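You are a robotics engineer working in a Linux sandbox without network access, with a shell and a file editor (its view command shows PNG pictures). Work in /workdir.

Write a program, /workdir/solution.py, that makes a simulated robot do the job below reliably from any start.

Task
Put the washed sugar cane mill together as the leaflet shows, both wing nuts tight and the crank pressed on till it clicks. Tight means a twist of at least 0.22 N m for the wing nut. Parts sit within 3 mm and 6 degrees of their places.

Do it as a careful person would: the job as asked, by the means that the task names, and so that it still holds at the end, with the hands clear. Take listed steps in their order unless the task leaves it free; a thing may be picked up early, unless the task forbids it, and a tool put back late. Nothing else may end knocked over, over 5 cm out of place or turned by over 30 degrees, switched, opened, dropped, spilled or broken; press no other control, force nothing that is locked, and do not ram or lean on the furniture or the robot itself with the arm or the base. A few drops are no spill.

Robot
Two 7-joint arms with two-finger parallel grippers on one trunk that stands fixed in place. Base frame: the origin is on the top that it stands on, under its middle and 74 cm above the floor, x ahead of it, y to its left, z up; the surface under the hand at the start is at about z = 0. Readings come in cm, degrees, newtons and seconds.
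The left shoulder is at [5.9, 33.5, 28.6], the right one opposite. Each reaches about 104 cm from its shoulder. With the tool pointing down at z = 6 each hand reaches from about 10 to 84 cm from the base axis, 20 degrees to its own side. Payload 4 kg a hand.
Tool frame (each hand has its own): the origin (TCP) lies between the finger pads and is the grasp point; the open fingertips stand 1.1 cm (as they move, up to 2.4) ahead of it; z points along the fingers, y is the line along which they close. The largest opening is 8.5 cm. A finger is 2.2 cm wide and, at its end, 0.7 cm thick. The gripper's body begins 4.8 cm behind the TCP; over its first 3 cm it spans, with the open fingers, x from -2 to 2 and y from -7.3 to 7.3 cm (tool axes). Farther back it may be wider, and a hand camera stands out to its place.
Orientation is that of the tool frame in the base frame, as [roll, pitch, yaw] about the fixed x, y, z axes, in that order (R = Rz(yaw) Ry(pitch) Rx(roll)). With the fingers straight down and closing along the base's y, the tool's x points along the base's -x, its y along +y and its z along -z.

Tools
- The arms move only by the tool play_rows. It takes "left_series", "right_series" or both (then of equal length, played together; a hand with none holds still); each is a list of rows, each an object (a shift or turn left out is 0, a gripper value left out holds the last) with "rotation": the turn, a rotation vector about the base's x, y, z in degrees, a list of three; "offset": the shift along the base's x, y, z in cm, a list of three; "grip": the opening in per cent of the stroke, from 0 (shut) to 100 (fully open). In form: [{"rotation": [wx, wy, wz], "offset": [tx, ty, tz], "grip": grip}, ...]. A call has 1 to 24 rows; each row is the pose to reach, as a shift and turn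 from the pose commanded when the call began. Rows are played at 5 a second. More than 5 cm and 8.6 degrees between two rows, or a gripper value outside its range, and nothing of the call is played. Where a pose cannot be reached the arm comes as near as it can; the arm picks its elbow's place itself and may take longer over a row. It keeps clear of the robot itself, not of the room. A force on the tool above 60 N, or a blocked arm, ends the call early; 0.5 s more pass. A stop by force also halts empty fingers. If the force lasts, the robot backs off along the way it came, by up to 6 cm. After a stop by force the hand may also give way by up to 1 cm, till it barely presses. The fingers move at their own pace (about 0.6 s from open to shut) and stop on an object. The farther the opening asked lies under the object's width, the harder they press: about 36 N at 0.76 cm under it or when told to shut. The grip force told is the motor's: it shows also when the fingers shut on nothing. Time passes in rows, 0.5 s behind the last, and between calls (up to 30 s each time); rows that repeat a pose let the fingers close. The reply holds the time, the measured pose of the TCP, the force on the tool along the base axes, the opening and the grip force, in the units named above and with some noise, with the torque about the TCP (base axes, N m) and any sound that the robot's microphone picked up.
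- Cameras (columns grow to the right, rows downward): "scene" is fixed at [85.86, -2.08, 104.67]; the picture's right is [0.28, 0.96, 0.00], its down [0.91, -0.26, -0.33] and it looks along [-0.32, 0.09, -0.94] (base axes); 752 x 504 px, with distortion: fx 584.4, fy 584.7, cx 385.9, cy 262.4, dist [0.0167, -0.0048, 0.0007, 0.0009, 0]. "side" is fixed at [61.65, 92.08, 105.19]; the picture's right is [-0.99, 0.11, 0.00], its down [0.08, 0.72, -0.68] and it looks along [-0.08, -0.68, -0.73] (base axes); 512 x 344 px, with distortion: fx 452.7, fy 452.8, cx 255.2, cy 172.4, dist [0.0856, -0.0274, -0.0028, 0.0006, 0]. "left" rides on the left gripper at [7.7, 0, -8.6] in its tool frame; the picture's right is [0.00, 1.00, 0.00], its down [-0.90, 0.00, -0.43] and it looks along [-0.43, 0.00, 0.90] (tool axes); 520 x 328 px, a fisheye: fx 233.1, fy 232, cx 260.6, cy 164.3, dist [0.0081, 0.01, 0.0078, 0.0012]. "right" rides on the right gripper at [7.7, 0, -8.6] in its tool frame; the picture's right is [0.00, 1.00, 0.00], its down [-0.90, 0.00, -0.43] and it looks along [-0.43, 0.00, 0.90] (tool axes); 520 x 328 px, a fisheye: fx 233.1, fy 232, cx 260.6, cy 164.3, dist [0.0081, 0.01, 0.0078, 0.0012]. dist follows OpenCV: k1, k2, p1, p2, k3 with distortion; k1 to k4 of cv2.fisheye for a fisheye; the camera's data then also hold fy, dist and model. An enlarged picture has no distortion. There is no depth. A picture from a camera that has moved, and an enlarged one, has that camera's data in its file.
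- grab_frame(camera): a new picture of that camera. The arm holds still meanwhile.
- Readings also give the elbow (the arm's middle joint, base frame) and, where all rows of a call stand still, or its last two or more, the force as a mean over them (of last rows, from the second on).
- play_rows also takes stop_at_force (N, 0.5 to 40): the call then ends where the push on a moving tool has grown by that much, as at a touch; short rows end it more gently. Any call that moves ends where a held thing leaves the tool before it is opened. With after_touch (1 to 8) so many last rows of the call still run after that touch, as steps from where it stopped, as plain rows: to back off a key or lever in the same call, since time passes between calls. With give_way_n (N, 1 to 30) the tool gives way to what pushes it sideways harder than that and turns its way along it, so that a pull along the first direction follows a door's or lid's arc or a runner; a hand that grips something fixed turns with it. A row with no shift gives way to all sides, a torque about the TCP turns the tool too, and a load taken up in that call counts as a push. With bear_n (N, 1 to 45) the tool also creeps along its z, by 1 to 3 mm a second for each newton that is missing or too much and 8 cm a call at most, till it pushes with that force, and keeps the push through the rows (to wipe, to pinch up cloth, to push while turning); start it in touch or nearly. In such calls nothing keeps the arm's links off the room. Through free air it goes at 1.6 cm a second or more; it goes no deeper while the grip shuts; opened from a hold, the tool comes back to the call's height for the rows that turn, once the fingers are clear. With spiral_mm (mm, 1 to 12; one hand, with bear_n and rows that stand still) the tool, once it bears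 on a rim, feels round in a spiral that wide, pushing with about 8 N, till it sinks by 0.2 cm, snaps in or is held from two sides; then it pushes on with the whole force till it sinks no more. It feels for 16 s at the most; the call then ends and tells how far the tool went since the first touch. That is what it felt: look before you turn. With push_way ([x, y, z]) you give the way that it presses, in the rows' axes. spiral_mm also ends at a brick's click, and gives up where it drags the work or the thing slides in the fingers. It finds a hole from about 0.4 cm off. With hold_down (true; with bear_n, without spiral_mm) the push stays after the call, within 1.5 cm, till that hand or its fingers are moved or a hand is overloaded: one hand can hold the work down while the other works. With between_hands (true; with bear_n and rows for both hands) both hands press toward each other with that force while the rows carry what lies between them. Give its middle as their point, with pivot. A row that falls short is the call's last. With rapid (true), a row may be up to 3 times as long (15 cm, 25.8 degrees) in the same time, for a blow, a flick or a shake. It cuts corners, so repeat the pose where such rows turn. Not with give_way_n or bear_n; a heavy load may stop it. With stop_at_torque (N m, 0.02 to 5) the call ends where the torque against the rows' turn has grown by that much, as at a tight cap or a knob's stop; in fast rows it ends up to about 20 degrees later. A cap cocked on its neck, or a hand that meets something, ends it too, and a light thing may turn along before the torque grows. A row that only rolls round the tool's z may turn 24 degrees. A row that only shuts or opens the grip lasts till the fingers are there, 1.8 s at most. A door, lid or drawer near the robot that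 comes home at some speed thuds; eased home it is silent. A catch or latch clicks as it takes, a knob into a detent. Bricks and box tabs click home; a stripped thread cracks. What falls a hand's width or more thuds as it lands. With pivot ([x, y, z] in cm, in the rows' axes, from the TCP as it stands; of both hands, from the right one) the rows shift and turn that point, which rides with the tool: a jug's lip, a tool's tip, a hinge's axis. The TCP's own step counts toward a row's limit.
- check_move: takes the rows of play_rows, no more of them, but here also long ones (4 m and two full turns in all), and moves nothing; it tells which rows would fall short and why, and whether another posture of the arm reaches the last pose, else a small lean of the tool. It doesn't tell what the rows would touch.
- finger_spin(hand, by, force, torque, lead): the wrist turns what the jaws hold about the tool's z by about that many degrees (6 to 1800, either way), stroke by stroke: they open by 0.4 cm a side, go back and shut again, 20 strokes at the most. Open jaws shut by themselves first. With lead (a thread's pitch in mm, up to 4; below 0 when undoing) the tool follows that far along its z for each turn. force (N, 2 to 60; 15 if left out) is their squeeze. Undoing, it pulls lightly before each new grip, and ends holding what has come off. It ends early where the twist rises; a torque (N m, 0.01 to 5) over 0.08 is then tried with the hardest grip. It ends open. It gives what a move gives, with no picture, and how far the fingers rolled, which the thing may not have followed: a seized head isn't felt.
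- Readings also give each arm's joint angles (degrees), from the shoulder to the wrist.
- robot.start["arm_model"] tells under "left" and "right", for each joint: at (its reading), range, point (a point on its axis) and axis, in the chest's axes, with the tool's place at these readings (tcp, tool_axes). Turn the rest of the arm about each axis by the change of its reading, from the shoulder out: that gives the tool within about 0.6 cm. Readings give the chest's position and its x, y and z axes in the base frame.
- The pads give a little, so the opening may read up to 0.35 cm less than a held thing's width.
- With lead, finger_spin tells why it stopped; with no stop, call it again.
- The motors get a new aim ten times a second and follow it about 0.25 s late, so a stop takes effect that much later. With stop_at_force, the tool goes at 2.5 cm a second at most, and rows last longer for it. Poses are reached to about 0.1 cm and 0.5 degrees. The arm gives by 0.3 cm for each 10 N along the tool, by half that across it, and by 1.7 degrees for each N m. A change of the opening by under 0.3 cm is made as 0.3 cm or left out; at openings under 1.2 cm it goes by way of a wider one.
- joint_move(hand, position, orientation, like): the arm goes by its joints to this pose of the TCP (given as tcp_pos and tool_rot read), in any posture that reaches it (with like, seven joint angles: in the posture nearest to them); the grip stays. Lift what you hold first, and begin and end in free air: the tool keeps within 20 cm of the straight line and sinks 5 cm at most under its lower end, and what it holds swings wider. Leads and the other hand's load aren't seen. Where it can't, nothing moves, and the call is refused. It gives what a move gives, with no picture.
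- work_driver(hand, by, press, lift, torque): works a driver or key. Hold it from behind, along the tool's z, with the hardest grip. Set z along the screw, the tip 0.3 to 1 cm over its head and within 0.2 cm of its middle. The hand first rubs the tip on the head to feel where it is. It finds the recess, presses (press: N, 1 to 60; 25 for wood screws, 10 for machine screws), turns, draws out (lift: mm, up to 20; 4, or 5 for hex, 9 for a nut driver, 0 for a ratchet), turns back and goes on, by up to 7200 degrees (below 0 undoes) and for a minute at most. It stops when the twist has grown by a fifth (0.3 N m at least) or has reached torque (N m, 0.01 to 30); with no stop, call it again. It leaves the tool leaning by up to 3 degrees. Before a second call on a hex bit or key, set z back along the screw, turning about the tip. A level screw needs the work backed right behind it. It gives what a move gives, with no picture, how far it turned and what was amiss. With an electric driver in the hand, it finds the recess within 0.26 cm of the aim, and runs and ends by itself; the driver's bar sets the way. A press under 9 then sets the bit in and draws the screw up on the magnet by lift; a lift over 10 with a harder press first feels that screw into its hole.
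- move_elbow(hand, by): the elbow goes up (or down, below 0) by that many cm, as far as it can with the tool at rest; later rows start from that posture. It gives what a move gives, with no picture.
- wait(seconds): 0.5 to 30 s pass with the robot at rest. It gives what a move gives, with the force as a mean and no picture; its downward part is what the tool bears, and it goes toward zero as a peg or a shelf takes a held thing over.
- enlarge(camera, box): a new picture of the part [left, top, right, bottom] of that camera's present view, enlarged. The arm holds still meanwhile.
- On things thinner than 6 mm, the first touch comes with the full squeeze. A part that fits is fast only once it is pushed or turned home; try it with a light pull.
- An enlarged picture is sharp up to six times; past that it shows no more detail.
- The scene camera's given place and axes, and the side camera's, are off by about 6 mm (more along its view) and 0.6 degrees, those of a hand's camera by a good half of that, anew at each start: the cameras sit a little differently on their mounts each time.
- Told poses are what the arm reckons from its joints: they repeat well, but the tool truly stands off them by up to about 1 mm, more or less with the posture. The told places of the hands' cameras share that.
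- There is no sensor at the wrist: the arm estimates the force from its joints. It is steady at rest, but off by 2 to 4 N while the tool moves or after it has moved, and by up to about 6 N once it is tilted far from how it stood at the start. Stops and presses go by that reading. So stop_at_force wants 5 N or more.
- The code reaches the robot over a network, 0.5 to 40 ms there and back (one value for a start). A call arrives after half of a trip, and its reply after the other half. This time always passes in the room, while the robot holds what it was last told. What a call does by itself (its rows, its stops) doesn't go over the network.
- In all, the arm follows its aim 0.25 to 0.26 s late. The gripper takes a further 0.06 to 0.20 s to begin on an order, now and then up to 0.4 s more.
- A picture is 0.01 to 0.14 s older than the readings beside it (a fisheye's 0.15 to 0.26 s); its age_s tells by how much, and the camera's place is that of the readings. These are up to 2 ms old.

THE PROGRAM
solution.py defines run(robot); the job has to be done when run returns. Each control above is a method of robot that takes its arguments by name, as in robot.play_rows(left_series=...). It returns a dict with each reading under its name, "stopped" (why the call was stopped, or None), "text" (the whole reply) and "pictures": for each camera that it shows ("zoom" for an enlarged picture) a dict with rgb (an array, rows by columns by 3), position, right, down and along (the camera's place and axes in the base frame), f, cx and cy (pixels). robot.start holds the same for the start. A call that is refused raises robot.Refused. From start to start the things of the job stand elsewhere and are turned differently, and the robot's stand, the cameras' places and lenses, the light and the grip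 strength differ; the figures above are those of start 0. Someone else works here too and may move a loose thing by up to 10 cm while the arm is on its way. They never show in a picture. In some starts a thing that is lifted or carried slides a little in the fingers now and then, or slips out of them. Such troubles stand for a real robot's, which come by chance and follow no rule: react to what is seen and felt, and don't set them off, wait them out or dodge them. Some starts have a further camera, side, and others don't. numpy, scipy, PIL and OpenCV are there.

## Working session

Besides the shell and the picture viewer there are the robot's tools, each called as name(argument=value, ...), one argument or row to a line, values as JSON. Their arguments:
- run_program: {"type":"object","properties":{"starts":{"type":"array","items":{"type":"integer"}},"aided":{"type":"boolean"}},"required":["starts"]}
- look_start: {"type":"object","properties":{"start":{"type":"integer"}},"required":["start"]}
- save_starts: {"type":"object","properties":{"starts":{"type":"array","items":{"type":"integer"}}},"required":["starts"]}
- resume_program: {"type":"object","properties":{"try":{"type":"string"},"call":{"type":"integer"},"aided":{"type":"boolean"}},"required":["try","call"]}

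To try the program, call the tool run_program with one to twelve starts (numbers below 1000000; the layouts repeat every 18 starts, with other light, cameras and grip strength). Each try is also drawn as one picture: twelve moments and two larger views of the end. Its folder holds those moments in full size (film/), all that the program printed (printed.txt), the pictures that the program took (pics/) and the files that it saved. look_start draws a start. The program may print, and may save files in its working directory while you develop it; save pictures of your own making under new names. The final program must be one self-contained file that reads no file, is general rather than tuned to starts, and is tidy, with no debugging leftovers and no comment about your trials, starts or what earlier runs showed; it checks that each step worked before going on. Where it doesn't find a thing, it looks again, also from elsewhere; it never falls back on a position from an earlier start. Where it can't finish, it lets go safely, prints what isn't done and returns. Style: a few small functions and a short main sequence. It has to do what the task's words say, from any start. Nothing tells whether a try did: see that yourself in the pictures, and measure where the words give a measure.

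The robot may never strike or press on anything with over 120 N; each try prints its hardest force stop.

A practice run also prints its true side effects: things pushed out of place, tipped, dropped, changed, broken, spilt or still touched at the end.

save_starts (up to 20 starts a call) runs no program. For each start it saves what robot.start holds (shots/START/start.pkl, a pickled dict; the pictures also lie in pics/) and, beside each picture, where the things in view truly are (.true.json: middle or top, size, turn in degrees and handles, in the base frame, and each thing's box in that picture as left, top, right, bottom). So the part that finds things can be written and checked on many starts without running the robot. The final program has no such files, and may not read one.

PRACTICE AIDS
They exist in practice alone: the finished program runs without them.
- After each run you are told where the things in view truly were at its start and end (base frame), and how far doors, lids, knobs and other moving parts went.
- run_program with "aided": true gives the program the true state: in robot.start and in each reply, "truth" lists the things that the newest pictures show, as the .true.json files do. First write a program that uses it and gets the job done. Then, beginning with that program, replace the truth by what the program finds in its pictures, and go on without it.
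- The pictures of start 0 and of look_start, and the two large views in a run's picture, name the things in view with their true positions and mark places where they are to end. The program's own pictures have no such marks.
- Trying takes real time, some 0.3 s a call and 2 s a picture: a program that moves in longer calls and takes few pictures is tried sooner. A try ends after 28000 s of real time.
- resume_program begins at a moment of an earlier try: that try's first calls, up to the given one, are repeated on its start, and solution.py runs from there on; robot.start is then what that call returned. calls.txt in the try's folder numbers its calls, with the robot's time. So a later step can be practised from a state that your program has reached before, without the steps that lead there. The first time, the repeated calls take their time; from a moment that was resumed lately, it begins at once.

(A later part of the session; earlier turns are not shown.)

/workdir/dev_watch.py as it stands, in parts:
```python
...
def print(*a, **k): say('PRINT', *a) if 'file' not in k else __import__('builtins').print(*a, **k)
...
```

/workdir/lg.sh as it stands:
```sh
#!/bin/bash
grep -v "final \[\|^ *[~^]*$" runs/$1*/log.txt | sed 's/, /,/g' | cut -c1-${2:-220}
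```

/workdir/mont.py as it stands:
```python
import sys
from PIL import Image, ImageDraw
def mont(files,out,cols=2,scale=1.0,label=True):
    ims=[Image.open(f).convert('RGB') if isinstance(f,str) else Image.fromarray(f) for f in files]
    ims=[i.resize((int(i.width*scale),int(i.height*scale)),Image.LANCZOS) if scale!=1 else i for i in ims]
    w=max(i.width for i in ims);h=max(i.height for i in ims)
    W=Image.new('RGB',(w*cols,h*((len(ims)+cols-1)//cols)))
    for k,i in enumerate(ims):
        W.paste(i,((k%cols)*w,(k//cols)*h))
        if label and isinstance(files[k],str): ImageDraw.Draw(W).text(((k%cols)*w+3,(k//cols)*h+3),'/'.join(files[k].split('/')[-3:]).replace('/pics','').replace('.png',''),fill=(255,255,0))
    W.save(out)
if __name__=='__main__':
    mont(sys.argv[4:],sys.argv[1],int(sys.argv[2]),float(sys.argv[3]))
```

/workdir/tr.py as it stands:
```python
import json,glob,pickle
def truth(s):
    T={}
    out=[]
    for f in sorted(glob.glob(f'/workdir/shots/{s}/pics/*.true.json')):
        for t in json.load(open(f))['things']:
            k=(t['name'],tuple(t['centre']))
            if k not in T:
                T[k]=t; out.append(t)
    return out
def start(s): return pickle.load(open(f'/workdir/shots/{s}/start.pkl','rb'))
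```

```bash
cd /workdir; ./lg.sh 031_start49 260 | sed -n '/CHECKPOINT plate/,/\[341/p' | cut -c1-260; ./lg.sh 031_start54 260 | sed -n '/CHECKPOINT plate/,/\[350/p' | cut -c1-260; cat figs.py; dmesg 2>/dev/null | tail -3; free -m; cat /sys/fs/cgroup/memory.events /sys/fs/cgroup/memory.max /sys/fs/cgroup/memory.peak
```

```text
[296 471s] CHECKPOINT plate
[304 477s] sightings wing nut [(2.69,0.86),(1.25,0.29),(1.0,0.24),(0.97,0.23),(0.96,0.24),(0.95,0.2)] err [-0.01,0.01,-0.01] yaw -138.6/-138.0 tilt 89.6/90 (call 304)
[304 479s] plan wing nut right grip 3 final True pick [74.0,59.0,62.0,0.0,59.0,122.0] put [-12.0,64.0,106.0,68.0,94.0,9.0] [42.89,-10.14,14.42]
[312 486s]    <genexpr> ['wing nut'] moved [0.04,0.01,-0.04,0.3,0.5,-0.0] share 0.79 fig 81 err [-0.04,0.03,-0.05] yaw -138.4/-138.0 tilt 90.1/90 (call 312)
[312 487s]    <genexpr> ['wing nut'] moved [0.04,0.01,-0.03,-36.6,0.5,-0.1] share 0.79 fig 82 err [-0.04,0.03,-0.05] yaw -138.4/-138.0 tilt 90.1/90 (call 312)
[312 487s]    grasp ['wing nut'] moved [0.02,-0.0,-0.04,-0.0,-0.1,0.0] share 0.8 fig 83 err [-0.05,0.05,-0.08] yaw -138.5/-138.0 tilt 90.0/90 (call 312)
[315 488s]    shut to 3.53 [-0.7,-1.4,1.2]
[317 490s]    held wing nut moved [-0.5,0.0,0.1] [0.1,-0.03,0.0] fig 84 toolerr [0.02,-0.05,-0.13] bias 0.13 err [-0.04,0.06,0.13] yaw -138.4/-139.0 tilt 90.1/90 (call 317)
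[318 491s] taken wing nut width 3.53 force 35.2 [-0.2,-0.9,-0.5] in hand [0.1,0.44,0.07,17.7,0.0,0.1]
[320 495s]     move_elbow right hand out of reach,approached as far as the arm can: row 1
[324 499s]    see_frame ['frame'] moved [-0.01,0.01,-0.0,0.0,-0.0,0.0] share 0.56 fig 85 
[324 499s]    held wing nut moved [-0.4,-0.0,0.0] [-0.01,-0.0,0.0] fig 86 toolerr [0.04,0.02,-0.04] bias 0.13 err [-0.01,-0.04,-0.04] yaw 171.9/171.0 tilt 0.1/0 (call 324)
[327 501s]    see_frame ['frame'] moved [0.03,0.04,0.01,-0.0,0.0,-0.1] share 0.65 fig 87 
[327 502s]    held wing nut moved [1.8,-0.0,-0.0] [-0.01,-0.0,-0.0] fig 88 toolerr [-0.04,-0.07,-0.05] bias 0.13 err [-0.03,-0.04,-0.06] yaw 169.7/170.0 tilt 0.3/0 (call 325)
[330 504s]    see_frame ['frame'] moved [-0.01,-0.01,0.0,-0.0,-0.0,0.0] share 0.62 fig 89 
[330 505s]    held wing nut moved [-0.0,-0.0,-0.0] [-0.0,0.0,0.0] fig 90 toolerr [-0.0,-0.04,0.01] bias 0.13 err [0.04,0.02,0.0] yaw 171.2/172.0 tilt 0.0/0 (call 330)
[332 507s]     play_rows stopped in row 3 (right hand): FORCE
[332 507s] SLIDE wing nut [-0.1,-0.05,-0.29] down in tool [1.0,-0.0,0.0] at [43.0,-12.0,16.0] 118.0 0 ease_in
[332 507s] let go at [-5.13,5.67,14.29,0.0,-0.0,61.8] z 14.29 force [-1.9,1.3,-0.3]
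[336 509s]    sits ['wing nut'] moved [-0.03,-0.02,-0.64,1.2,-0.9,0.1] share 0.26 fig 91 err [-0.04,0.07,-0.62] yaw 171.5/118.0 tilt 1.5/0 (call 336)
[336 509s] PRINT NOT SITTING wing nut
[341 511s]    sits ['wing nut'] moved [0.04,-0.06,-0.17,2.5,-5.2,0.3] share 0.36 fig 92 err [0.03,0.03,-0.15] yaw 169.8/118.0 tilt 5.8/0 (call 341)
[299 458s] CHECKPOINT plate
[307 464s] sightings wing nut [(2.83,0.85),(2.81,0.82),(2.77,0.83),(1.26,0.3),(1.19,0.27),(0.96,0.21)] err [-0.06,-0.02,-0.01] yaw 37.5/38.0 tilt 90.3/90 (call 307)
[307 466s] plan wing nut right grip 3 final True pick [69.0,66.0,45.0,0.0,68.0,-59.0] put [-10.0,64.0,109.0,74.0,92.0,7.0] [43.22,-7.86,14.42]
[315 472s]    <genexpr> ['wing nut'] moved [-0.01,-0.04,-0.07,-0.7,-0.2,0.7] share 0.81 fig 81 err [-0.1,-0.03,-0.08] yaw 38.3/38.0 tilt 90.0/90 (call 315)
[315 472s]    <genexpr> ['wing nut'] moved [-0.01,-0.04,-0.07,37.2,-0.0,0.6] share 0.81 fig 82 err [-0.1,-0.03,-0.08] yaw 38.3/38.0 tilt 90.0/90 (call 315)
[315 473s]    grasp ['wing nut'] moved [0.01,-0.0,-0.02,-0.3,-0.0,-0.1] share 0.85 fig 83 err [-0.09,-0.04,-0.1] yaw 38.2/38.0 tilt 90.0/90 (call 315)
[318 475s]    shut to 3.52 [-1.3,0.4,-0.6]
[320 476s]    held wing nut moved [0.4,-0.1,-0.0] [0.03,0.02,0.0] fig 84 toolerr [0.09,-0.07,0.03] bias 0.15 err [-0.11,-0.01,-0.03] yaw 38.2/38.0 tilt 90.0/90 (call 320)
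[321 477s] taken wing nut width 3.52 force 35.3 [-1.8,0.2,-0.9] in hand [0.03,-0.45,0.07,-17.6,-0.1,-0.1]
[323 481s]     move_elbow right hand out of reach,approached as far as the arm can: row 1
[327 484s]    see_frame ['frame'] moved [0.1,0.03,0.0,-0.0,0.0,-0.0] share 0.5 fig 85 
[327 485s]    held wing nut moved [-1.8,0.0,-0.0] [-0.0,-0.0,0.0] fig 86 toolerr [0.03,-0.03,-0.05] bias 0.15 err [0.04,-0.05,-0.03] yaw -153.6/-155.0 tilt 0.3/0 (call 327)
[330 487s]    see_frame ['frame'] moved [0.02,-0.04,-0.0,0.0,-0.0,0.1] share 0.64 fig 87 
[330 487s]    held wing nut moved [-0.1,0.0,0.0] [-0.01,0.01,0.0] fig 88 toolerr [0.01,0.02,-0.01] bias 0.15 err [-0.02,-0.01,-0.01] yaw -155.5/-157.0 tilt 0.2/0 (call 330)
[332 489s] let go at [-5.22,5.67,14.35,0.1,-0.1,88.3] z 14.35 force [-1.2,-3.4,-0.9]
[336 491s]    sits ['wing nut'] moved [0.16,0.26,-1.14,0.1,2.5,1.2] share 0.17 fig 89 err [0.2,0.29,-1.13] yaw -154.1/-154.0 tilt 2.5/0 (call 336)
[336 491s] PRINT NOT SITTING wing nut
[341 494s]    sits ['wing nut'] moved [-0.04,0.04,-0.03,0.9,-2.0,-0.9] share 0.8 fig 90 err [0.0,0.07,-0.02] yaw -154.2/-154.0 tilt 2.2/0 (call 341)
[341 494s] CHECKPOINT nut
[346 497s]    <genexpr> ['wing nut'] moved [-0.08,0.03,-0.08,-0.2,0.7,-1.9] share 0.72 fig 91 err [-0.04,0.06,-0.06] yaw -155.2/-154.0 tilt 0.8/0 (call 346)
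[346 497s]    <genexpr> ['wing nut'] moved [-0.08,0.03,-0.08,-0.2,0.7,-1.9] share 0.72 fig 92 err [-0.04,0.06,-0.06] yaw -155.2/-154.0 tilt 0.8/0 (call 346)
[346 497s]    grasp ['wing nut'] moved [-0.01,-0.01,-0.03,-0.1,0.2,-0.0] share 0.73 fig 93 err [-0.05,0.05,-0.09] yaw -155.3/-154.0 tilt 1.0/0 (call 346)
[349 499s]    shut to 0.39 [-1.9,1.0,0.4]
[354 506s]     move_elbow right hand out of reach,approached as far as the arm can: row 1
[362 518s]     move_elbow right hand out of reach,approached as far as the arm can: row 1
[370 530s]     move_elbow right hand out of reach,approached as far as the arm can: row 1
[373 541s]     play_rows stopped in row 21 (right hand): the torque grew by the amount asked; the commanded pose is now the measured one
[373 541s] stopped [-5.15,5.7,14.24,0.7,0.5,-146.5] F [-3.4,-0.3,0.8] T [-0.05,-0.19,0.0] w 0.39 roll 63.0 elbow 2.6 565.8
[378 546s] tight False [-5.15,5.69,14.23,0.8,0.4,-161.4] F [-2.4,0.1,0.3] T [-0.02,-0.28,-0.24] w 0.39 roll 78.0 elbow 3.5 571.3
[382 549s]     move_elbow right hand out of reach,approached as far as the arm can: row 1
[390 560s]     move_elbow right hand out of reach,approached as far as the arm can: row 1
[398 571s]     move_elbow right hand out of reach,approached as far as the arm can: row 1
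[406 582s]     move_elbow right hand out of reach,approached as far as the arm can: row 1
[414 596s]     move_elbow right hand out of reach,approached as far as the arm can: row 1
[422 606s]     move_elbow right hand out of reach,approached as far as the arm can: row 1
[430 617s]     move_elbow right hand out of reach,approached as far as the arm can: row 1
[438 629s]     move_elbow right hand out of reach,approached as far as the arm can: row 1
[446 640s]     move_elbow right hand out of reach,approached as far as the arm can: row 1
[449 647s]     play_rows stopped in row 20 (right hand): the torque grew by the amount asked; the commanded pose is now the measured one
[449 647s] stopped [-5.11,5.77,13.84,-0.1,0.5,-127.8] F [-4.6,-0.1,0.1] T [0.02,-0.2,-0.25] w 0.39 roll 45.0 elbow 4.6 713.7
[450 649s] tight True [-5.1,5.76,13.85,0.1,0.4,-129.5] F [-2.1,0.1,-0.3] T [-0.01,-0.26,0.33] w 0.44 roll 47.0 elbow 4.8 714.8
[450 649s] let go at [-5.1,5.76,13.85,0.1,0.4,-129.5] z 13.84 force [-2.1,0.1,-0.3]
[454 651s]    sits ['wing nut'] moved [0.0,0.0,0.0,0.0,-0.0,0.0] share 0.0 fig 94 err [-0.06,0.03,0.01] yaw -12.8/168.0 tilt 0.0/0 (call 454)
[454 651s] PRINT NOT SITTING wing nut
[454 651s] PRINT tighten: the wing nut is stuck before it is down
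[454 651s] PRINT tighten: no hand can turn the wing nut
[454 651s] PRINT tighten: no hand can turn the wing nut
[454 651s] PRINT tighten: no hand can turn the wing nut
[454 651s] PRINT tighten: no hand can turn the wing nut
[454 651s] PRINT tighten: no hand can turn the wing nut
[454 651s] PRINT tighten: no hand can turn the wing nut
[454 651s] PRINT Stopped,as tighten has failed 7 times. Not done: tighten (wing nut),fit_part (wing nut),tighten (wing nut),fit_part (crank)
[456 654s] CHECKPOINT end
[456 654s] cpu 86.09821476
import sys,glob
from mont import mont
import cv2,numpy as np
run=glob.glob(f'runs/{sys.argv[1]}*')[0]; ims=[]
for n in sys.argv[4:]:
    im=cv2.imread(glob.glob(f'{run}/d*_{int(n):03d}_*.jpg')[0])[...,::-1]
    for k in range(0,im.shape[1],520):
        p=np.ascontiguousarray(im[:520,k:k+520]); cv2.putText(p,n,(4,18),0,.6,(255,255,0),1); ims.append(p)
mont(ims,'/tmp/a.png',int(sys.argv[2]),float(sys.argv[3]))
               total        used        free      shared  buff/cache   available
Mem:            3984         353        3586          13         271        3631
Swap:              0           0           0cat: /sys/fs/cgroup/memory.events: No such file or directory
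cat: /sys/fs/cgroup/memory.max: No such file or directory
cat: /sys/fs/cgroup/memory.peak: No such file or directory
```

```bash
cd /workdir; python3 figs.py 031_start49 3 1 88 90 91 92 93 94; cp /tmp/a.png /tmp/a1.png;  python3 figs.py 031_start54 3 1 88 89 90 93 94
```

```text
(no output)
```

View /tmp/a1.png

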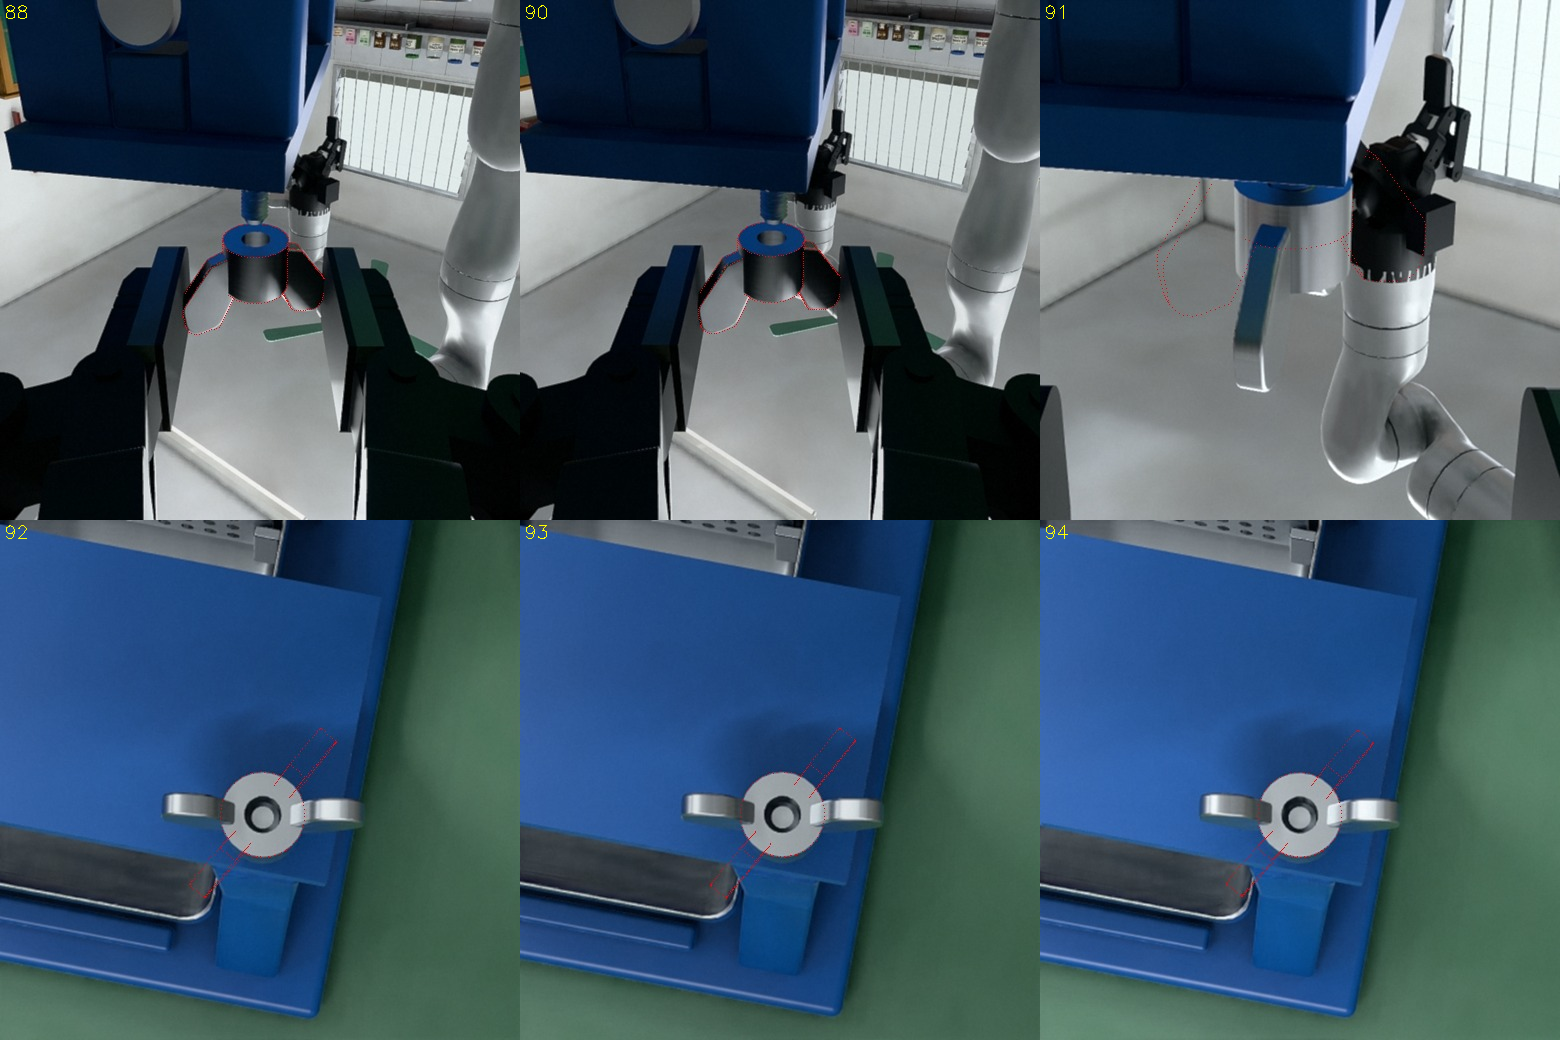

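View /tmp/a.png

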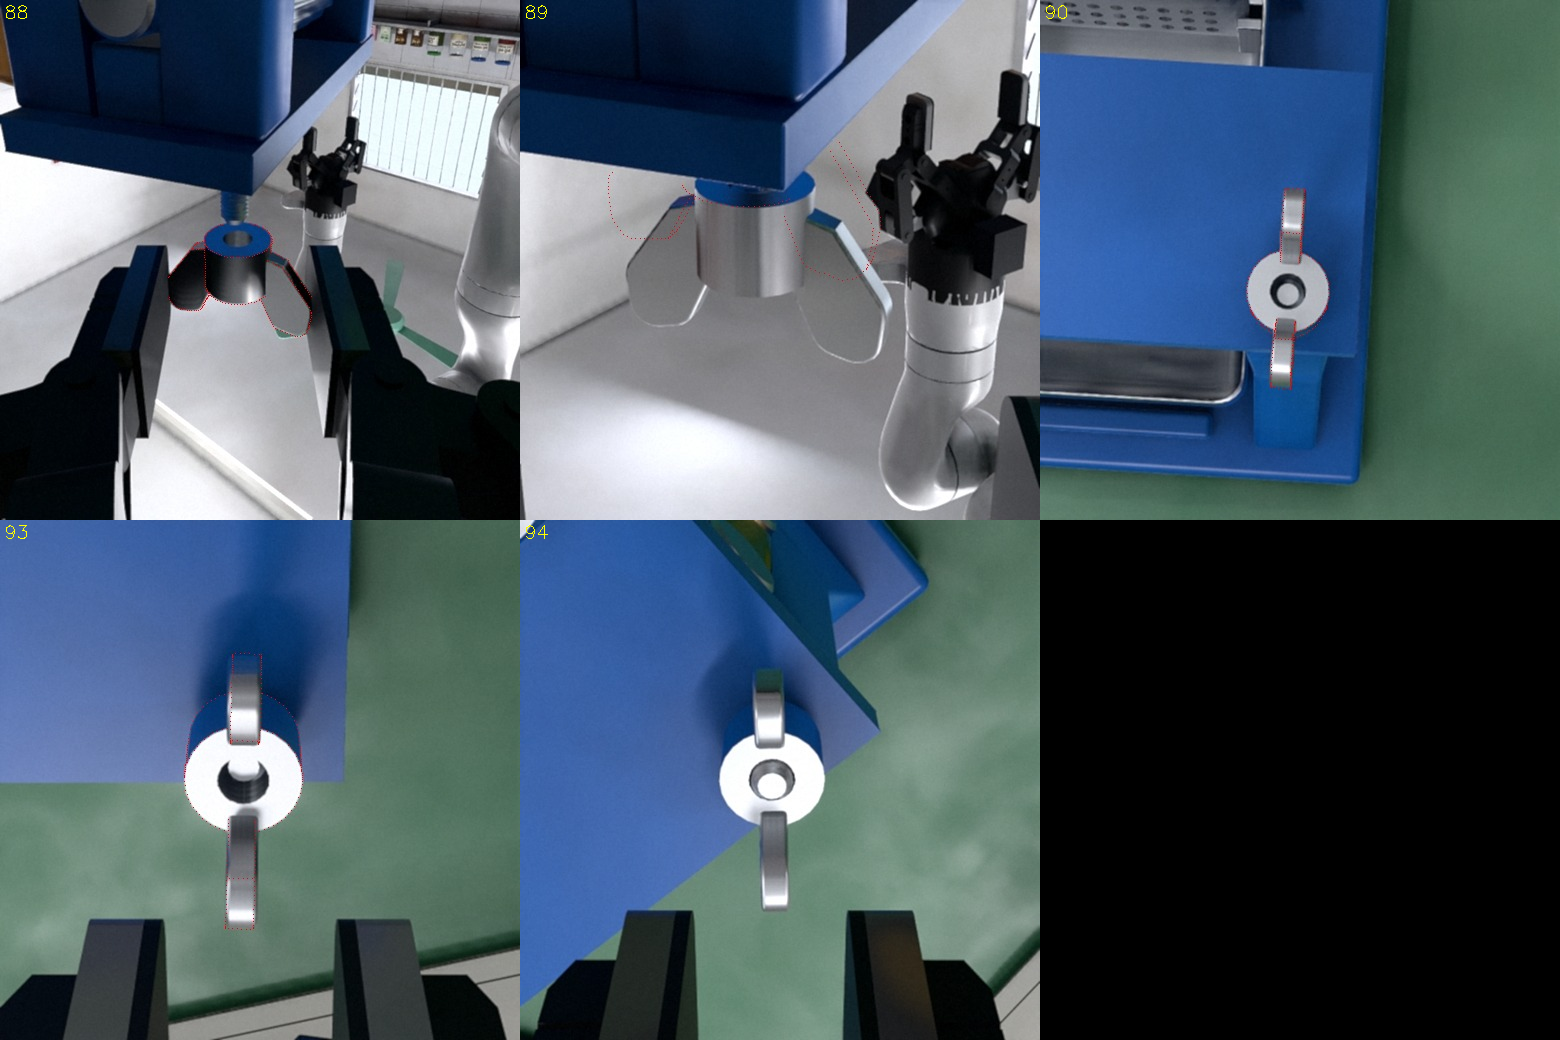

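```bash
cd /workdir; ./lg.sh 031_start48 260 | sed -n '/CHECKPOINT pan/,/\[110/p' | cut -c1-260; ./lg.sh 031_start51 260 | sed -n '/\[1[3-9][0-9] /p' | cut -c1-260 | tail -32; ./lg.sh 031_start49 300 | grep -B6 "stopped on its way"; cat offline.py
```

```text
[104 285s] CHECKPOINT pan
[108 311s] PRINT fit_part: the left arm has no free way
[109 341s] PRINT fit_part: the left arm has no free way
[110 366s] PRINT fit_part: the left arm has no free way
[134 292s] sightings sieve [(1.52,0.31),(1.52,0.28),(1.43,0.31),(1.15,0.29),(1.09,0.47),(1.05,0.42)] err [19.55,0.5,-0.8] yaw -45.0/135.0 tilt 0.0/0 (call 134)
[139 295s] sightings sieve [(1.01,0.33),(0.9,0.31),(0.9,0.33),(0.8,0.27),(0.8,0.25),(0.67,0.26)] err [25.99,-8.96,-0.8] yaw -73.3/135.0 tilt 0.0/0 (call 139)
[144 300s] sightings sieve [(1.03,0.22),(1.0,0.17),(0.96,0.29),(0.94,0.23),(0.73,0.24),(0.61,0.22)] err [26.53,-8.61,-0.8] yaw 109.5/135.0 tilt 0.0/0 (call 144)
[156 311s] sightings sieve [(2.09,0.58),(1.97,0.51),(1.7,0.42),(1.61,0.4),(1.4,0.39),(1.29,0.49)] err [19.73,1.15,-0.8] yaw 135.1/135.0 tilt 0.0/0 (call 156)
[161 316s] sightings sieve [(1.42,0.3),(1.36,0.6),(1.14,0.47),(1.03,0.28),(1.01,0.4),(0.56,0.18)] err [19.47,0.33,-0.8] yaw 134.9/135.0 tilt 0.0/0 (call 161)
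[168 322s] sightings sieve [(1.47,0.55),(1.45,0.59),(1.25,0.37),(0.99,0.27),(0.94,0.3),(0.85,0.24)] err [-61.73,41.64,-0.8] yaw -24.3/135.0 tilt 0.0/0 (call 168)
[171 345s] PRINT fit_part: the right arm has no free way
[176 353s] sightings sieve [(1.27,0.3),(1.18,0.3),(1.18,0.49),(1.09,0.28),(1.09,0.47),(0.77,0.19)] err [19.73,0.07,-0.8] yaw 135.0/135.0 tilt 0.0/0 (call 176)
[181 356s] sightings sieve [(1.02,0.31),(1.01,0.28),(0.85,0.32),(0.85,0.29),(0.79,0.27),(0.75,0.27)] err [30.6,-15.54,-2.75] yaw 89.5/135.0 tilt 90.0/0 (call 181)
[186 361s] sightings sieve [(1.0,0.28),(0.99,0.27),(0.93,0.26),(0.61,0.17),(0.6,0.22),(0.52,0.2)] err [30.62,-16.88,-2.75] yaw 87.5/135.0 tilt 90.0/0 (call 186)
[197 370s] sightings sieve [(2.1,0.58),(1.98,0.51),(1.69,0.42),(1.35,0.39),(1.27,0.49),(1.19,0.5)] err [19.73,1.16,-0.8] yaw 135.1/135.0 tilt 0.0/0 (call 197)
[704 1163s]     move_elbow right hand out of reach,approached as far as the arm can: row 1
[707 1165s] sightings wing nut [] 
[712 1168s] sightings wing nut [] 
[723 1185s] sightings wing nut [(0.54,0.14),(0.52,0.2),(0.5,0.11),(0.49,0.09),(0.45,0.09),(0.43,0.1)] err [42.51,-37.99,-14.78] yaw 96.4/118.0 tilt 121.0/0 (call 723)
[728 1193s] sightings wing nut [(1.17,0.37),(1.14,0.34),(1.0,0.39),(0.97,0.27),(0.96,0.32),(0.77,0.19)] err [-15.45,-7.47,0.31] yaw 174.4/116.0 tilt 0.1/90 (call 728)
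[733 1200s]     play_rows right hand out of reach,approached as far as the arm can: row 1 (row 1: joint 1 at its end (1 is at the shoulder); short by 1.2 cm and 2.0 degrees)
[733 1200s] PRINT fit_part: the right arm was stopped on its way
--
[746 1212s] sightings wing nut [] 
[748 1213s]     move_elbow right hand out of reach,approached as far as the arm can: row 1
[752 1215s] sightings wing nut [] 
[763 1232s] sightings wing nut [(0.56,0.15),(0.48,0.09),(0.44,0.12),(0.44,0.14),(0.43,0.09),(0.43,0.1)] err [42.5,-38.01,-14.77] yaw 96.1/118.0 tilt 121.0/0 (call 763)
[768 1241s] sightings wing nut [(1.1,0.33),(1.05,0.38),(1.02,0.34),(0.97,0.32),(0.95,0.28),(0.75,0.19)] err [-14.82,-7.58,0.3] yaw -177.8/116.0 tilt 0.0/90 (call 768)
[773 1248s]     play_rows right hand out of reach,approached as far as the arm can: row 1 (row 1: joint 1 at its end (1 is at the shoulder); short by 0.9 cm and 1.0 degrees)
[773 1248s] PRINT fit_part: the right arm was stopped on its way
import os; os.environ["OPENBLAS_NUM_THREADS"]="1"; os.environ["OMP_NUM_THREADS"]="1"
import glob,pickle,json,sys,os
_main=__name__
__name__='offline'
exec('\n\n'.join(open(f).read() for f in sorted(glob.glob('/workdir/src/[a-z]_*.py')))+open('/workdir/dev_tail.py').read())
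from mont import mont
import tr
class Mock:
    def __init__(self,s): self.start=tr.start(s%18)
def set_pose(arm,pose,width=None):
    arm.readings[arm.side+'_tcp_pos']=pose[:3,3].tolist(); arm.readings[arm.side+'_tool_rot']=Rotation.from_matrix(pose[:3,:3]).as_euler('xyz',degrees=True).tolist()
    if width is not None: arm.readings[arm.side+'_gripper_width']=width
def load_ck(f):
    bench,start,n=loads(open(f,'rb').read()); return bench
def load_pic(f,arm=None,width=8.5,mount=np.eye(4)):
    d=json.load(open(f[:-4]+'.json')); d={k:np.array(v) if isinstance(v,list) else v for k,v in d.items()}; d['rgb']=cv2.imread(f)[...,::-1].copy()
    P=Picture(d,mount)
    if arm: P.screens=gripper(P.told@inv(arm.camera),width)[:1]
    return P
def show(pics,items,out='/tmp/a.png',cols=3,scale=1):
    mont([dev_overlay(p,[(s,q,[]) for s,q in items]) for p in pics],out,cols,scale)
```

View /workdir/runs/031_start48/film.png

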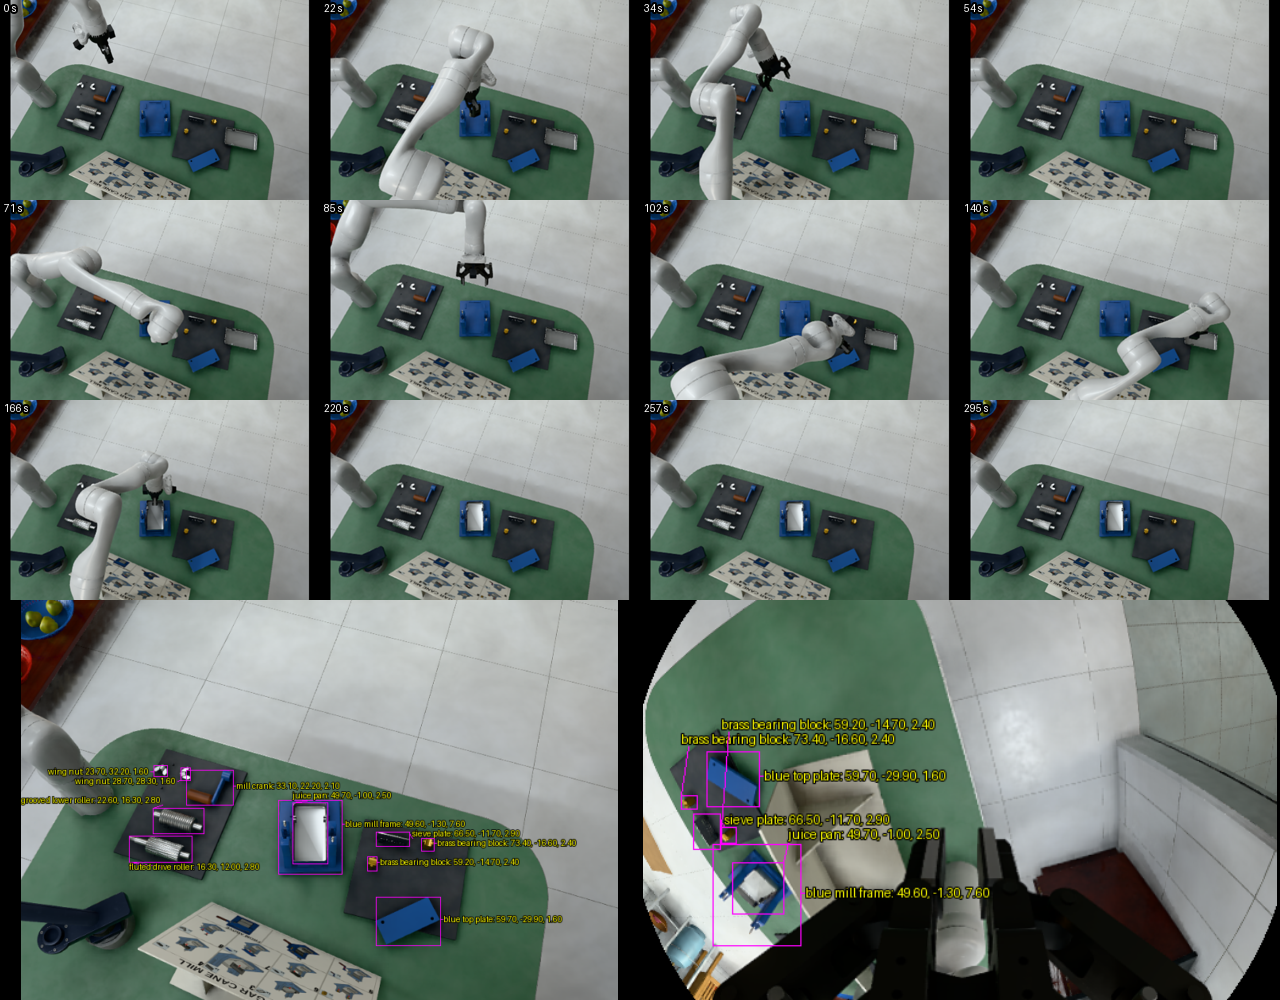

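```bash
cd /workdir; for s in 48 49 50 51 52 54 55; do echo == $s; ./lg.sh 031_start$s 200 | grep "sightings sieve\|merit sieve" | head -3; done;  ./lg.sh 031_start51 200 | grep -n "sieve" | tail -22; grep -h "merit" runs/031*/log.txt | awk '{k=$4" "$5; print $(NF-1), $NF}' | sort | awk '{a[$1]=a[$1]" "$2} END{for(k in a) print k, a[k]}'
```

```text
== 48
[68 241s] sightings sieve [(2.9,0.93),(2.39,0.73),(1.27,0.28),(1.23,0.25),(1.16,0.23),(1.14,0.25)] err [-59.85,0.45,-0.8] yaw -50.7/139.0 tilt 0.0/0 (call 68)
[68 241s] merit sieve 2.9
== 49
[67 236s] sightings sieve [(2.48,0.84),(1.02,0.25),(0.71,0.23),(0.69,0.23),(0.61,0.23),(0.53,0.21)] err [-0.03,-0.04,0.0] yaw 135.8/136.0 tilt 0.0/0 (call 67)
[67 236s] merit sieve 2.48
[106 281s] sightings sieve [(2.55,0.85),(1.06,0.47),(0.77,0.28),(0.73,0.29)] err [0.03,0.04,-0.0] yaw 136.2/136.0 tilt 0.0/0 (call 106)
== 50
[68 242s] sightings sieve [(2.46,0.79),(1.55,0.39),(1.48,0.37),(1.32,0.38),(1.25,0.26),(1.25,0.27)] err [0.14,-0.15,0.0] yaw 85.9/86.0 tilt 0.0/0 (call 68)
[68 242s] merit sieve 2.46
[108 292s] sightings sieve [(2.86,0.92),(2.86,0.92),(2.35,0.77),(1.48,0.67),(0.95,0.31),(0.77,0.32)] err [-0.02,-0.05,-0.0] yaw 85.8/86.0 tilt 0.0/0 (call 108)
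== 51
[68 213s] sightings sieve [(2.09,0.57),(1.98,0.51),(1.68,0.42),(1.39,0.39),(1.29,0.5),(1.17,0.5)] err [19.73,1.16,-0.8] yaw 135.1/135.0 tilt 0.0/0 (call 68)
[68 213s] merit sieve 2.09
[134 292s] sightings sieve [(1.52,0.31),(1.52,0.28),(1.43,0.31),(1.15,0.29),(1.09,0.47),(1.05,0.42)] err [19.55,0.5,-0.8] yaw -45.0/135.0 tilt 0.0/0 (call 134)
== 52
[69 226s] sightings sieve [(2.48,0.78),(0.96,0.29),(0.91,0.33),(0.89,0.33),(0.78,0.3),(0.77,0.28)] err [0.18,0.03,0.0] yaw 94.7/95.0 tilt 0.0/0 (call 69)
[69 226s] merit sieve 2.48
[108 271s] sightings sieve [(2.64,0.88),(1.15,0.52),(0.99,0.3),(0.75,0.24)] err [-0.04,0.1,-0.0] yaw 94.6/95.0 tilt 0.0/0 (call 108)
== 54
[67 213s] sightings sieve [(2.53,0.78),(1.92,0.55),(1.65,0.48),(1.59,0.49),(1.01,0.22),(0.58,0.21)] err [0.2,-0.16,0.0] yaw 134.9/135.0 tilt 0.0/0 (call 67)
[67 213s] merit sieve 2.53
[107 259s] sightings sieve [(2.89,0.91),(1.65,0.63),(0.77,0.24)] err [-0.08,0.04,-0.0] yaw 134.9/135.0 tilt 0.0/0 (call 107)
== 55
[68 208s] sightings sieve [(2.78,0.96),(2.32,0.87),(1.66,0.36),(1.56,0.39),(1.51,0.32),(0.98,0.28)] err [-0.04,0.22,0.0] yaw -88.7/92.0 tilt 0.0/0 (call 68)
[68 208s] merit sieve 2.78
[117 263s] sightings sieve [(2.67,0.87),(2.62,0.87),(1.07,0.49),(1.06,0.49),(0.55,0.25),(0.3,0.09)] err [-0.01,0.04,-0.0] yaw -88.5/92.0 tilt 0.0/0 (call 117)
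87:[268 498s] sightings sieve [(0.98,0.25),(0.98,0.22),(0.81,0.27),(0.8,0.29),(0.43,0.2),(0.4,0.2)] err [26.52,-9.22,-0.8] yaw 110.7/135.0 tilt 0.0/0 (call 268)
88:[279 508s] sightings sieve [(2.1,0.58),(1.97,0.51),(1.69,0.42),(1.36,0.39),(1.35,0.5),(1.2,0.5)] err [19.73,1.16,-0.8] yaw 135.1/135.0 tilt 0.0/0 (call 279)
89:[284 512s] sightings sieve [(1.36,0.6),(1.24,0.3),(1.24,0.3),(1.18,0.49),(1.07,0.27),(0.08,0.06)] err [20.32,2.82,-2.75] yaw 134.9/135.0 tilt 90.0/0 (call 284)
90:[291 518s] sightings sieve [(1.48,0.55),(1.33,0.59),(1.2,0.35),(0.98,0.28),(0.87,0.25),(0.83,0.3)] err [-61.74,41.62,-0.8] yaw -24.5/135.0 tilt 0.0/0 (call 291)
92:[299 545s] sightings sieve [(1.36,0.6),(1.27,0.3),(1.09,0.48),(1.05,0.28),(0.7,0.18),(0.45,0.16)] err [20.3,2.81,-2.75] yaw 135.0/135.0 tilt 90.0/0 (call 299)
93:[304 547s] sightings sieve [(0.98,0.3),(0.96,0.3),(0.89,0.3),(0.88,0.31),(0.76,0.27),(0.66,0.25)] err [26.19,-9.77,-0.8] yaw -75.3/135.0 tilt 0.0/0 (call 304)
94:[315 557s] sightings sieve [(2.11,0.58),(1.97,0.51),(1.7,0.42),(1.37,0.39),(1.27,0.5),(1.2,0.5)] err [19.73,1.16,-0.8] yaw 135.1/135.0 tilt 0.0/0 (call 315)
95:[320 562s] sightings sieve [(1.35,0.3),(1.22,0.48),(1.03,0.27),(0.91,0.23),(0.71,0.19)] err [19.25,0.48,-0.8] yaw 134.9/135.0 tilt 0.0/0 (call 320)
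96:[327 568s] sightings sieve [(1.52,0.54),(1.46,0.56),(1.42,0.6),(1.28,0.47),(1.03,0.3),(0.95,0.32)] err [-61.35,41.44,-0.8] yaw -24.4/135.0 tilt 0.0/0 (call 327)
99:[338 575s] sightings sieve [(1.16,0.32),(1.06,0.26),(0.89,0.25),(0.57,0.04),(0.51,0.05),(0.33,0.06)] err [-63.32,42.43,-0.8] yaw -25.9/135.0 tilt 0.0/0 (call 338)
100:[343 580s] sightings sieve [(2.81,0.83),(2.76,0.83),(1.34,0.46),(0.7,0.27),(0.64,0.23),(0.6,0.23)] err [-0.04,-0.02,-0.0] yaw 134.9/135.0 tilt 0.0/0 (call 343)
101:[348 582s] sightings sieve [(2.52,0.89),(1.81,0.64),(0.65,0.24)] err [-0.02,-0.03,-0.0] yaw 134.8/135.0 tilt 0.0/0 (call 348)
102:[348 583s] plan sieve right grip 1 final True pick [18.0,58.0,57.0,0.0,64.0,63.0] put [36.0,47.0,81.0,-0.0,52.0,64.0] [50.91,-0.16,1.81]
104:[354 587s]    <genexpr> ['sieve'] moved [-0.03,0.02,0.0,-0.0,-0.0,-0.2] share 0.84 fig 23 err [-0.05,-0.01,0.0] yaw 134.7/135.0 tilt 0.0/0 (call 354)
105:[354 587s]    <genexpr> ['sieve'] moved [-0.03,0.02,0.0,-0.0,-0.0,-0.2] share 0.84 fig 24 err [-0.05,-0.01,0.0] yaw 134.7/135.0 tilt 0.0/0 (call 354)
106:[354 587s]    grasp ['sieve'] moved [-0.0,0.0,-0.0,0.0,-0.0,-0.1] share 0.84 fig 25 err [-0.06,-0.01,0.0] yaw 134.6/135.0 tilt 0.0/0 (call 354)
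108:[359 590s]    held sieve moved [-0.0,0.0,0.1] [-0.03,0.05,-0.0] fig 26 toolerr [-0.05,0.06,-0.03] bias 0.03 err [-0.03,0.0,0.03] yaw 134.7/135.0 tilt 0.2/0 (call 359)
109:[360 591s] taken sieve width 0.28 force 30.1 [-0.3,0.8,-2.2] in hand [-0.03,0.05,-0.0,-0.0,0.0,0.1]
111:[364 594s]    held sieve moved [-0.0,-0.0,0.1] [-0.0,-0.0,-0.0] fig 28 toolerr [0.02,0.05,-0.02] bias 0.03 err [-0.01,-0.06,0.02] yaw 152.0/152.0 tilt 0.2/0 (call 364)
113:[367 598s]    held sieve moved [-0.0,-0.0,0.0] [-0.0,0.0,0.0] fig 30 toolerr [-0.09,0.01,-0.02] bias 0.03 err [-0.09,0.03,0.02] yaw 152.0/152.0 tilt 0.4/1 (call 367)
116:[373 602s]    sits ['sieve'] moved [-0.05,0.1,-0.12,1.1,0.3,-0.4] share 0.74 fig 31 err [-0.12,0.04,-0.13] yaw 151.5/152.0 tilt 1.1/0 (call 373)
117:[373 602s] CHECKPOINT sieve
sieve  2.09 2.46 2.48 2.48 2.53 2.78 2.9
pan  2.17 2.27 2.3 2.39 2.48 2.5 2.56 2.59
nut  1.19 2.59 2.61 2.62 2.66 2.71 2.73 2.79 2.81 2.81 2.81 2.86 2.87 2.94
board  1.88 2.02 2.05 2.12 2.13 2.15 2.16 2.17 2.19 2.2 2.21 2.21 2.25 2.28 2.34 2.38 2.38 2.42
block  2.54 2.57 2.62 2.68 2.69 2.71 2.72 2.74 2.76 2.77 2.85 2.91 2.92 2.92 2.94 2.98
plate  2.37 2.48 2.74 2.86 2.94 2.96 3.06 3.08 3.15
roller  1.43 1.76 1.99 2.0 2.03 2.07 2.16 2.26 2.28 2.28 2.33 2.42 2.42 2.43 2.61 2.68
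frame  2.21 2.23 2.32 2.57 2.57 2.6 2.66 2.66 2.7
crank  2.77 3.04 3.05 3.07 3.2 3.23 3.24 3.24 3.26
```

```bash
cd /workdir; cat t_survey.py tr.py; ls runs/031_start48; ls runs/031_start48/pics | head -50
```

```text
from devlib import *
import tr,sys,time
NAMES={'frame':'blue mill frame','leaflet':'cane mill leaflet','wide board':'wide dark parts board','long board':'long dark parts board','juice pan':'juice pan','sieve':'sieve plate','lower roller':'grooved lower roller','drive roller':'fluted drive roller','bearing block':'brass bearing block','top plate':'blue top plate','wing nut':'wing nut','crank':'mill crank'}
for s in map(int,sys.argv[1:]):
    L=pickle.load(open(glob.glob(f'runs/00[89]_start{s}/log.pkl')[0],'rb')); T=tr.truth(s%18)
    P=Picture(mosaic(L[1:10]),np.eye(4)); table=table_outline(P)
    inside=lambda p: cv2.pointPolygonTest(table,(p[0],p[1]),True)
    grid=[np.array([x,y,0.]) for x in range(14,100,16) for y in range(-64,70,16) if inside((x,y))>-8]
    found=[]; out=[]; off=np.ones(P.size[::-1],np.uint8); cv2.fillConvexPoly(off,P.project(np.c_[table,0*table[:,0]]).astype(np.int32),0); off=cv2.dilate(off,np.ones((9,9)))
    for kind in (LEAFLET,FRAME,PLATE,CRANK,BLOCK,BLOCK,PAN,DRIVE,LOWER,LONG_BOARD,WIDE_BOARD,NUT,NUT,SIEVE):
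        t0=time.time()
        taken=[(k.shape,p) for k,p in found if 'board' not in k.name]
        hidden=(cv2.dilate(P.covered(taken+[(MAST,np.eye(4))]+[(COLUMN,shift(6,33*k,0)) for k in SIDES] if kind is not LEAFLET else taken),np.ones((9,9)))|off)>0
        H=search(P,kind,grid,10,hidden,10 if kind is LEAFLET else 5); t1=time.time()
        R=[refine([P],kind.shape,h,[1,1,.5,2,2,5],taken,kind.shape.radius/8) for _,h in H]; R=[(p,s+l,s,l) for (p,s),(l,_) in zip(R,H)]
        if not R: out.append('BAD none '+kind.name); continue
        i=int(np.argmax([r[1] for r in R])); pose=R[i][0]
        found.append((kind,pose))
        m=kind.middle(pose); c=[t for t in T if t['name']==NAMES[kind.name]]
        t=min(c,key=lambda t:np.linalg.norm(m-t['centre'])) if c else dict(centre=m,yaw=0)
        e=np.linalg.norm((m-t['centre'])[:2])
        out.append(f"{'BAD' if e>3 else '   '} {s} {kind.name:14s} err {e:.1f} dyaw {(np.degrees(np.arctan2(pose[1,0],pose[0,0]))-t['yaw']+180)%360-180:.0f} pick {i} {' '.join('%.2f/%.2f'%r[2:] for r in R)} {t1-t0:.1f}s {time.time()-t1:.1f}s")
    print('\n'.join(out),flush=True)
    cv2.imwrite(f'/tmp/s{s}.png',overlay(P,[(k.shape,p) for k,p in found],1,None,True)[...,::-1])
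import json,glob,pickle
def truth(s):
    T={}
    out=[]
    for f in sorted(glob.glob(f'/workdir/shots/{s}/pics/*.true.json')):
        for t in json.load(open(f))['things']:
            k=(t['name'],tuple(t['centre']))
            if k not in T:
                T[k]=t; out.append(t)
    return out
def start(s): return pickle.load(open(f'/workdir/shots/{s}/start.pkl','rb'))
calls.txt
ck_0068_survey.pkl
ck_0104_pan.pkl
ck_0114_end.pkl
d0035_001_cal.jpg
d0056_002_cal.jpg
d0061_003_survey.jpg
d0068_004_survey.jpg
d0068_005_survey.jpg
d0073_006_inspect.jpg
d0078_007_<genexpr>.jpg
d0078_008_<genexpr>.jpg
d0078_009_grasp.jpg
d0083_010_held.jpg
d0088_011_see_frame.jpg
d0088_012_held.jpg
d0091_013_see_frame.jpg
d0091_014_held.jpg
d0095_015_see_frame.jpg
d0095_016_held.jpg
d0098_017_see_frame.jpg
d0098_018_held.jpg
d0104_019_sits.jpg
f003.pkl
f004.pkl
f007.pkl
f008.pkl
f009.pkl
f011.pkl
f013.pkl
f015.pkl
f017.pkl
f019.pkl
film
film.png
h010.pkl
h012.pkl
h014.pkl
h016.pkl
h018.pkl
log.txt
pics
printed.txt
solution.py
000_left.json
000_left.png
000_right.json
000_right.png
000_scene.json
000_scene.png
000_side.json
000_side.png
007_zoom.json
007_zoom.png
008_zoom.json
008_zoom.png
009_zoom.json
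009_zoom.png
010_zoom.json
010_zoom.png
011_zoom.json
011_zoom.png
012_zoom.json
012_zoom.png
013_zoom.json
013_zoom.png
014_zoom.json
014_zoom.png
015_zoom.json
015_zoom.png
020_zoom.json
020_zoom.png
026_zoom.json
026_zoom.png
031_zoom.json
031_zoom.png
036_zoom.json
036_zoom.png
042_zoom.json
042_zoom.png
050_zoom.json
050_zoom.png
056_zoom.json
056_zoom.png
062_zoom.json
062_zoom.png
068_zoom.json
068_zoom.png
074_zoom.json
074_zoom.png
083_zoom.json
083_zoom.png
090_zoom.json
090_zoom.png
```

```bash
cd /workdir; python3 -c "
import cv2
for s,f in ((48,'runs/031_start48/d0068_005_survey.jpg'),(51,__import__('glob').glob('runs/031_start51/d*_005_survey.jpg')[0])):
    im=cv2.imread(f); print(im.shape); cv2.imwrite(f'/tmp/s{s}.png',cv2.resize(im,None,fx=.7,fy=.7,interpolation=cv2.INTER_AREA))
"
```

```text
(1488, 2227, 3)
(1487, 2227, 3)
```

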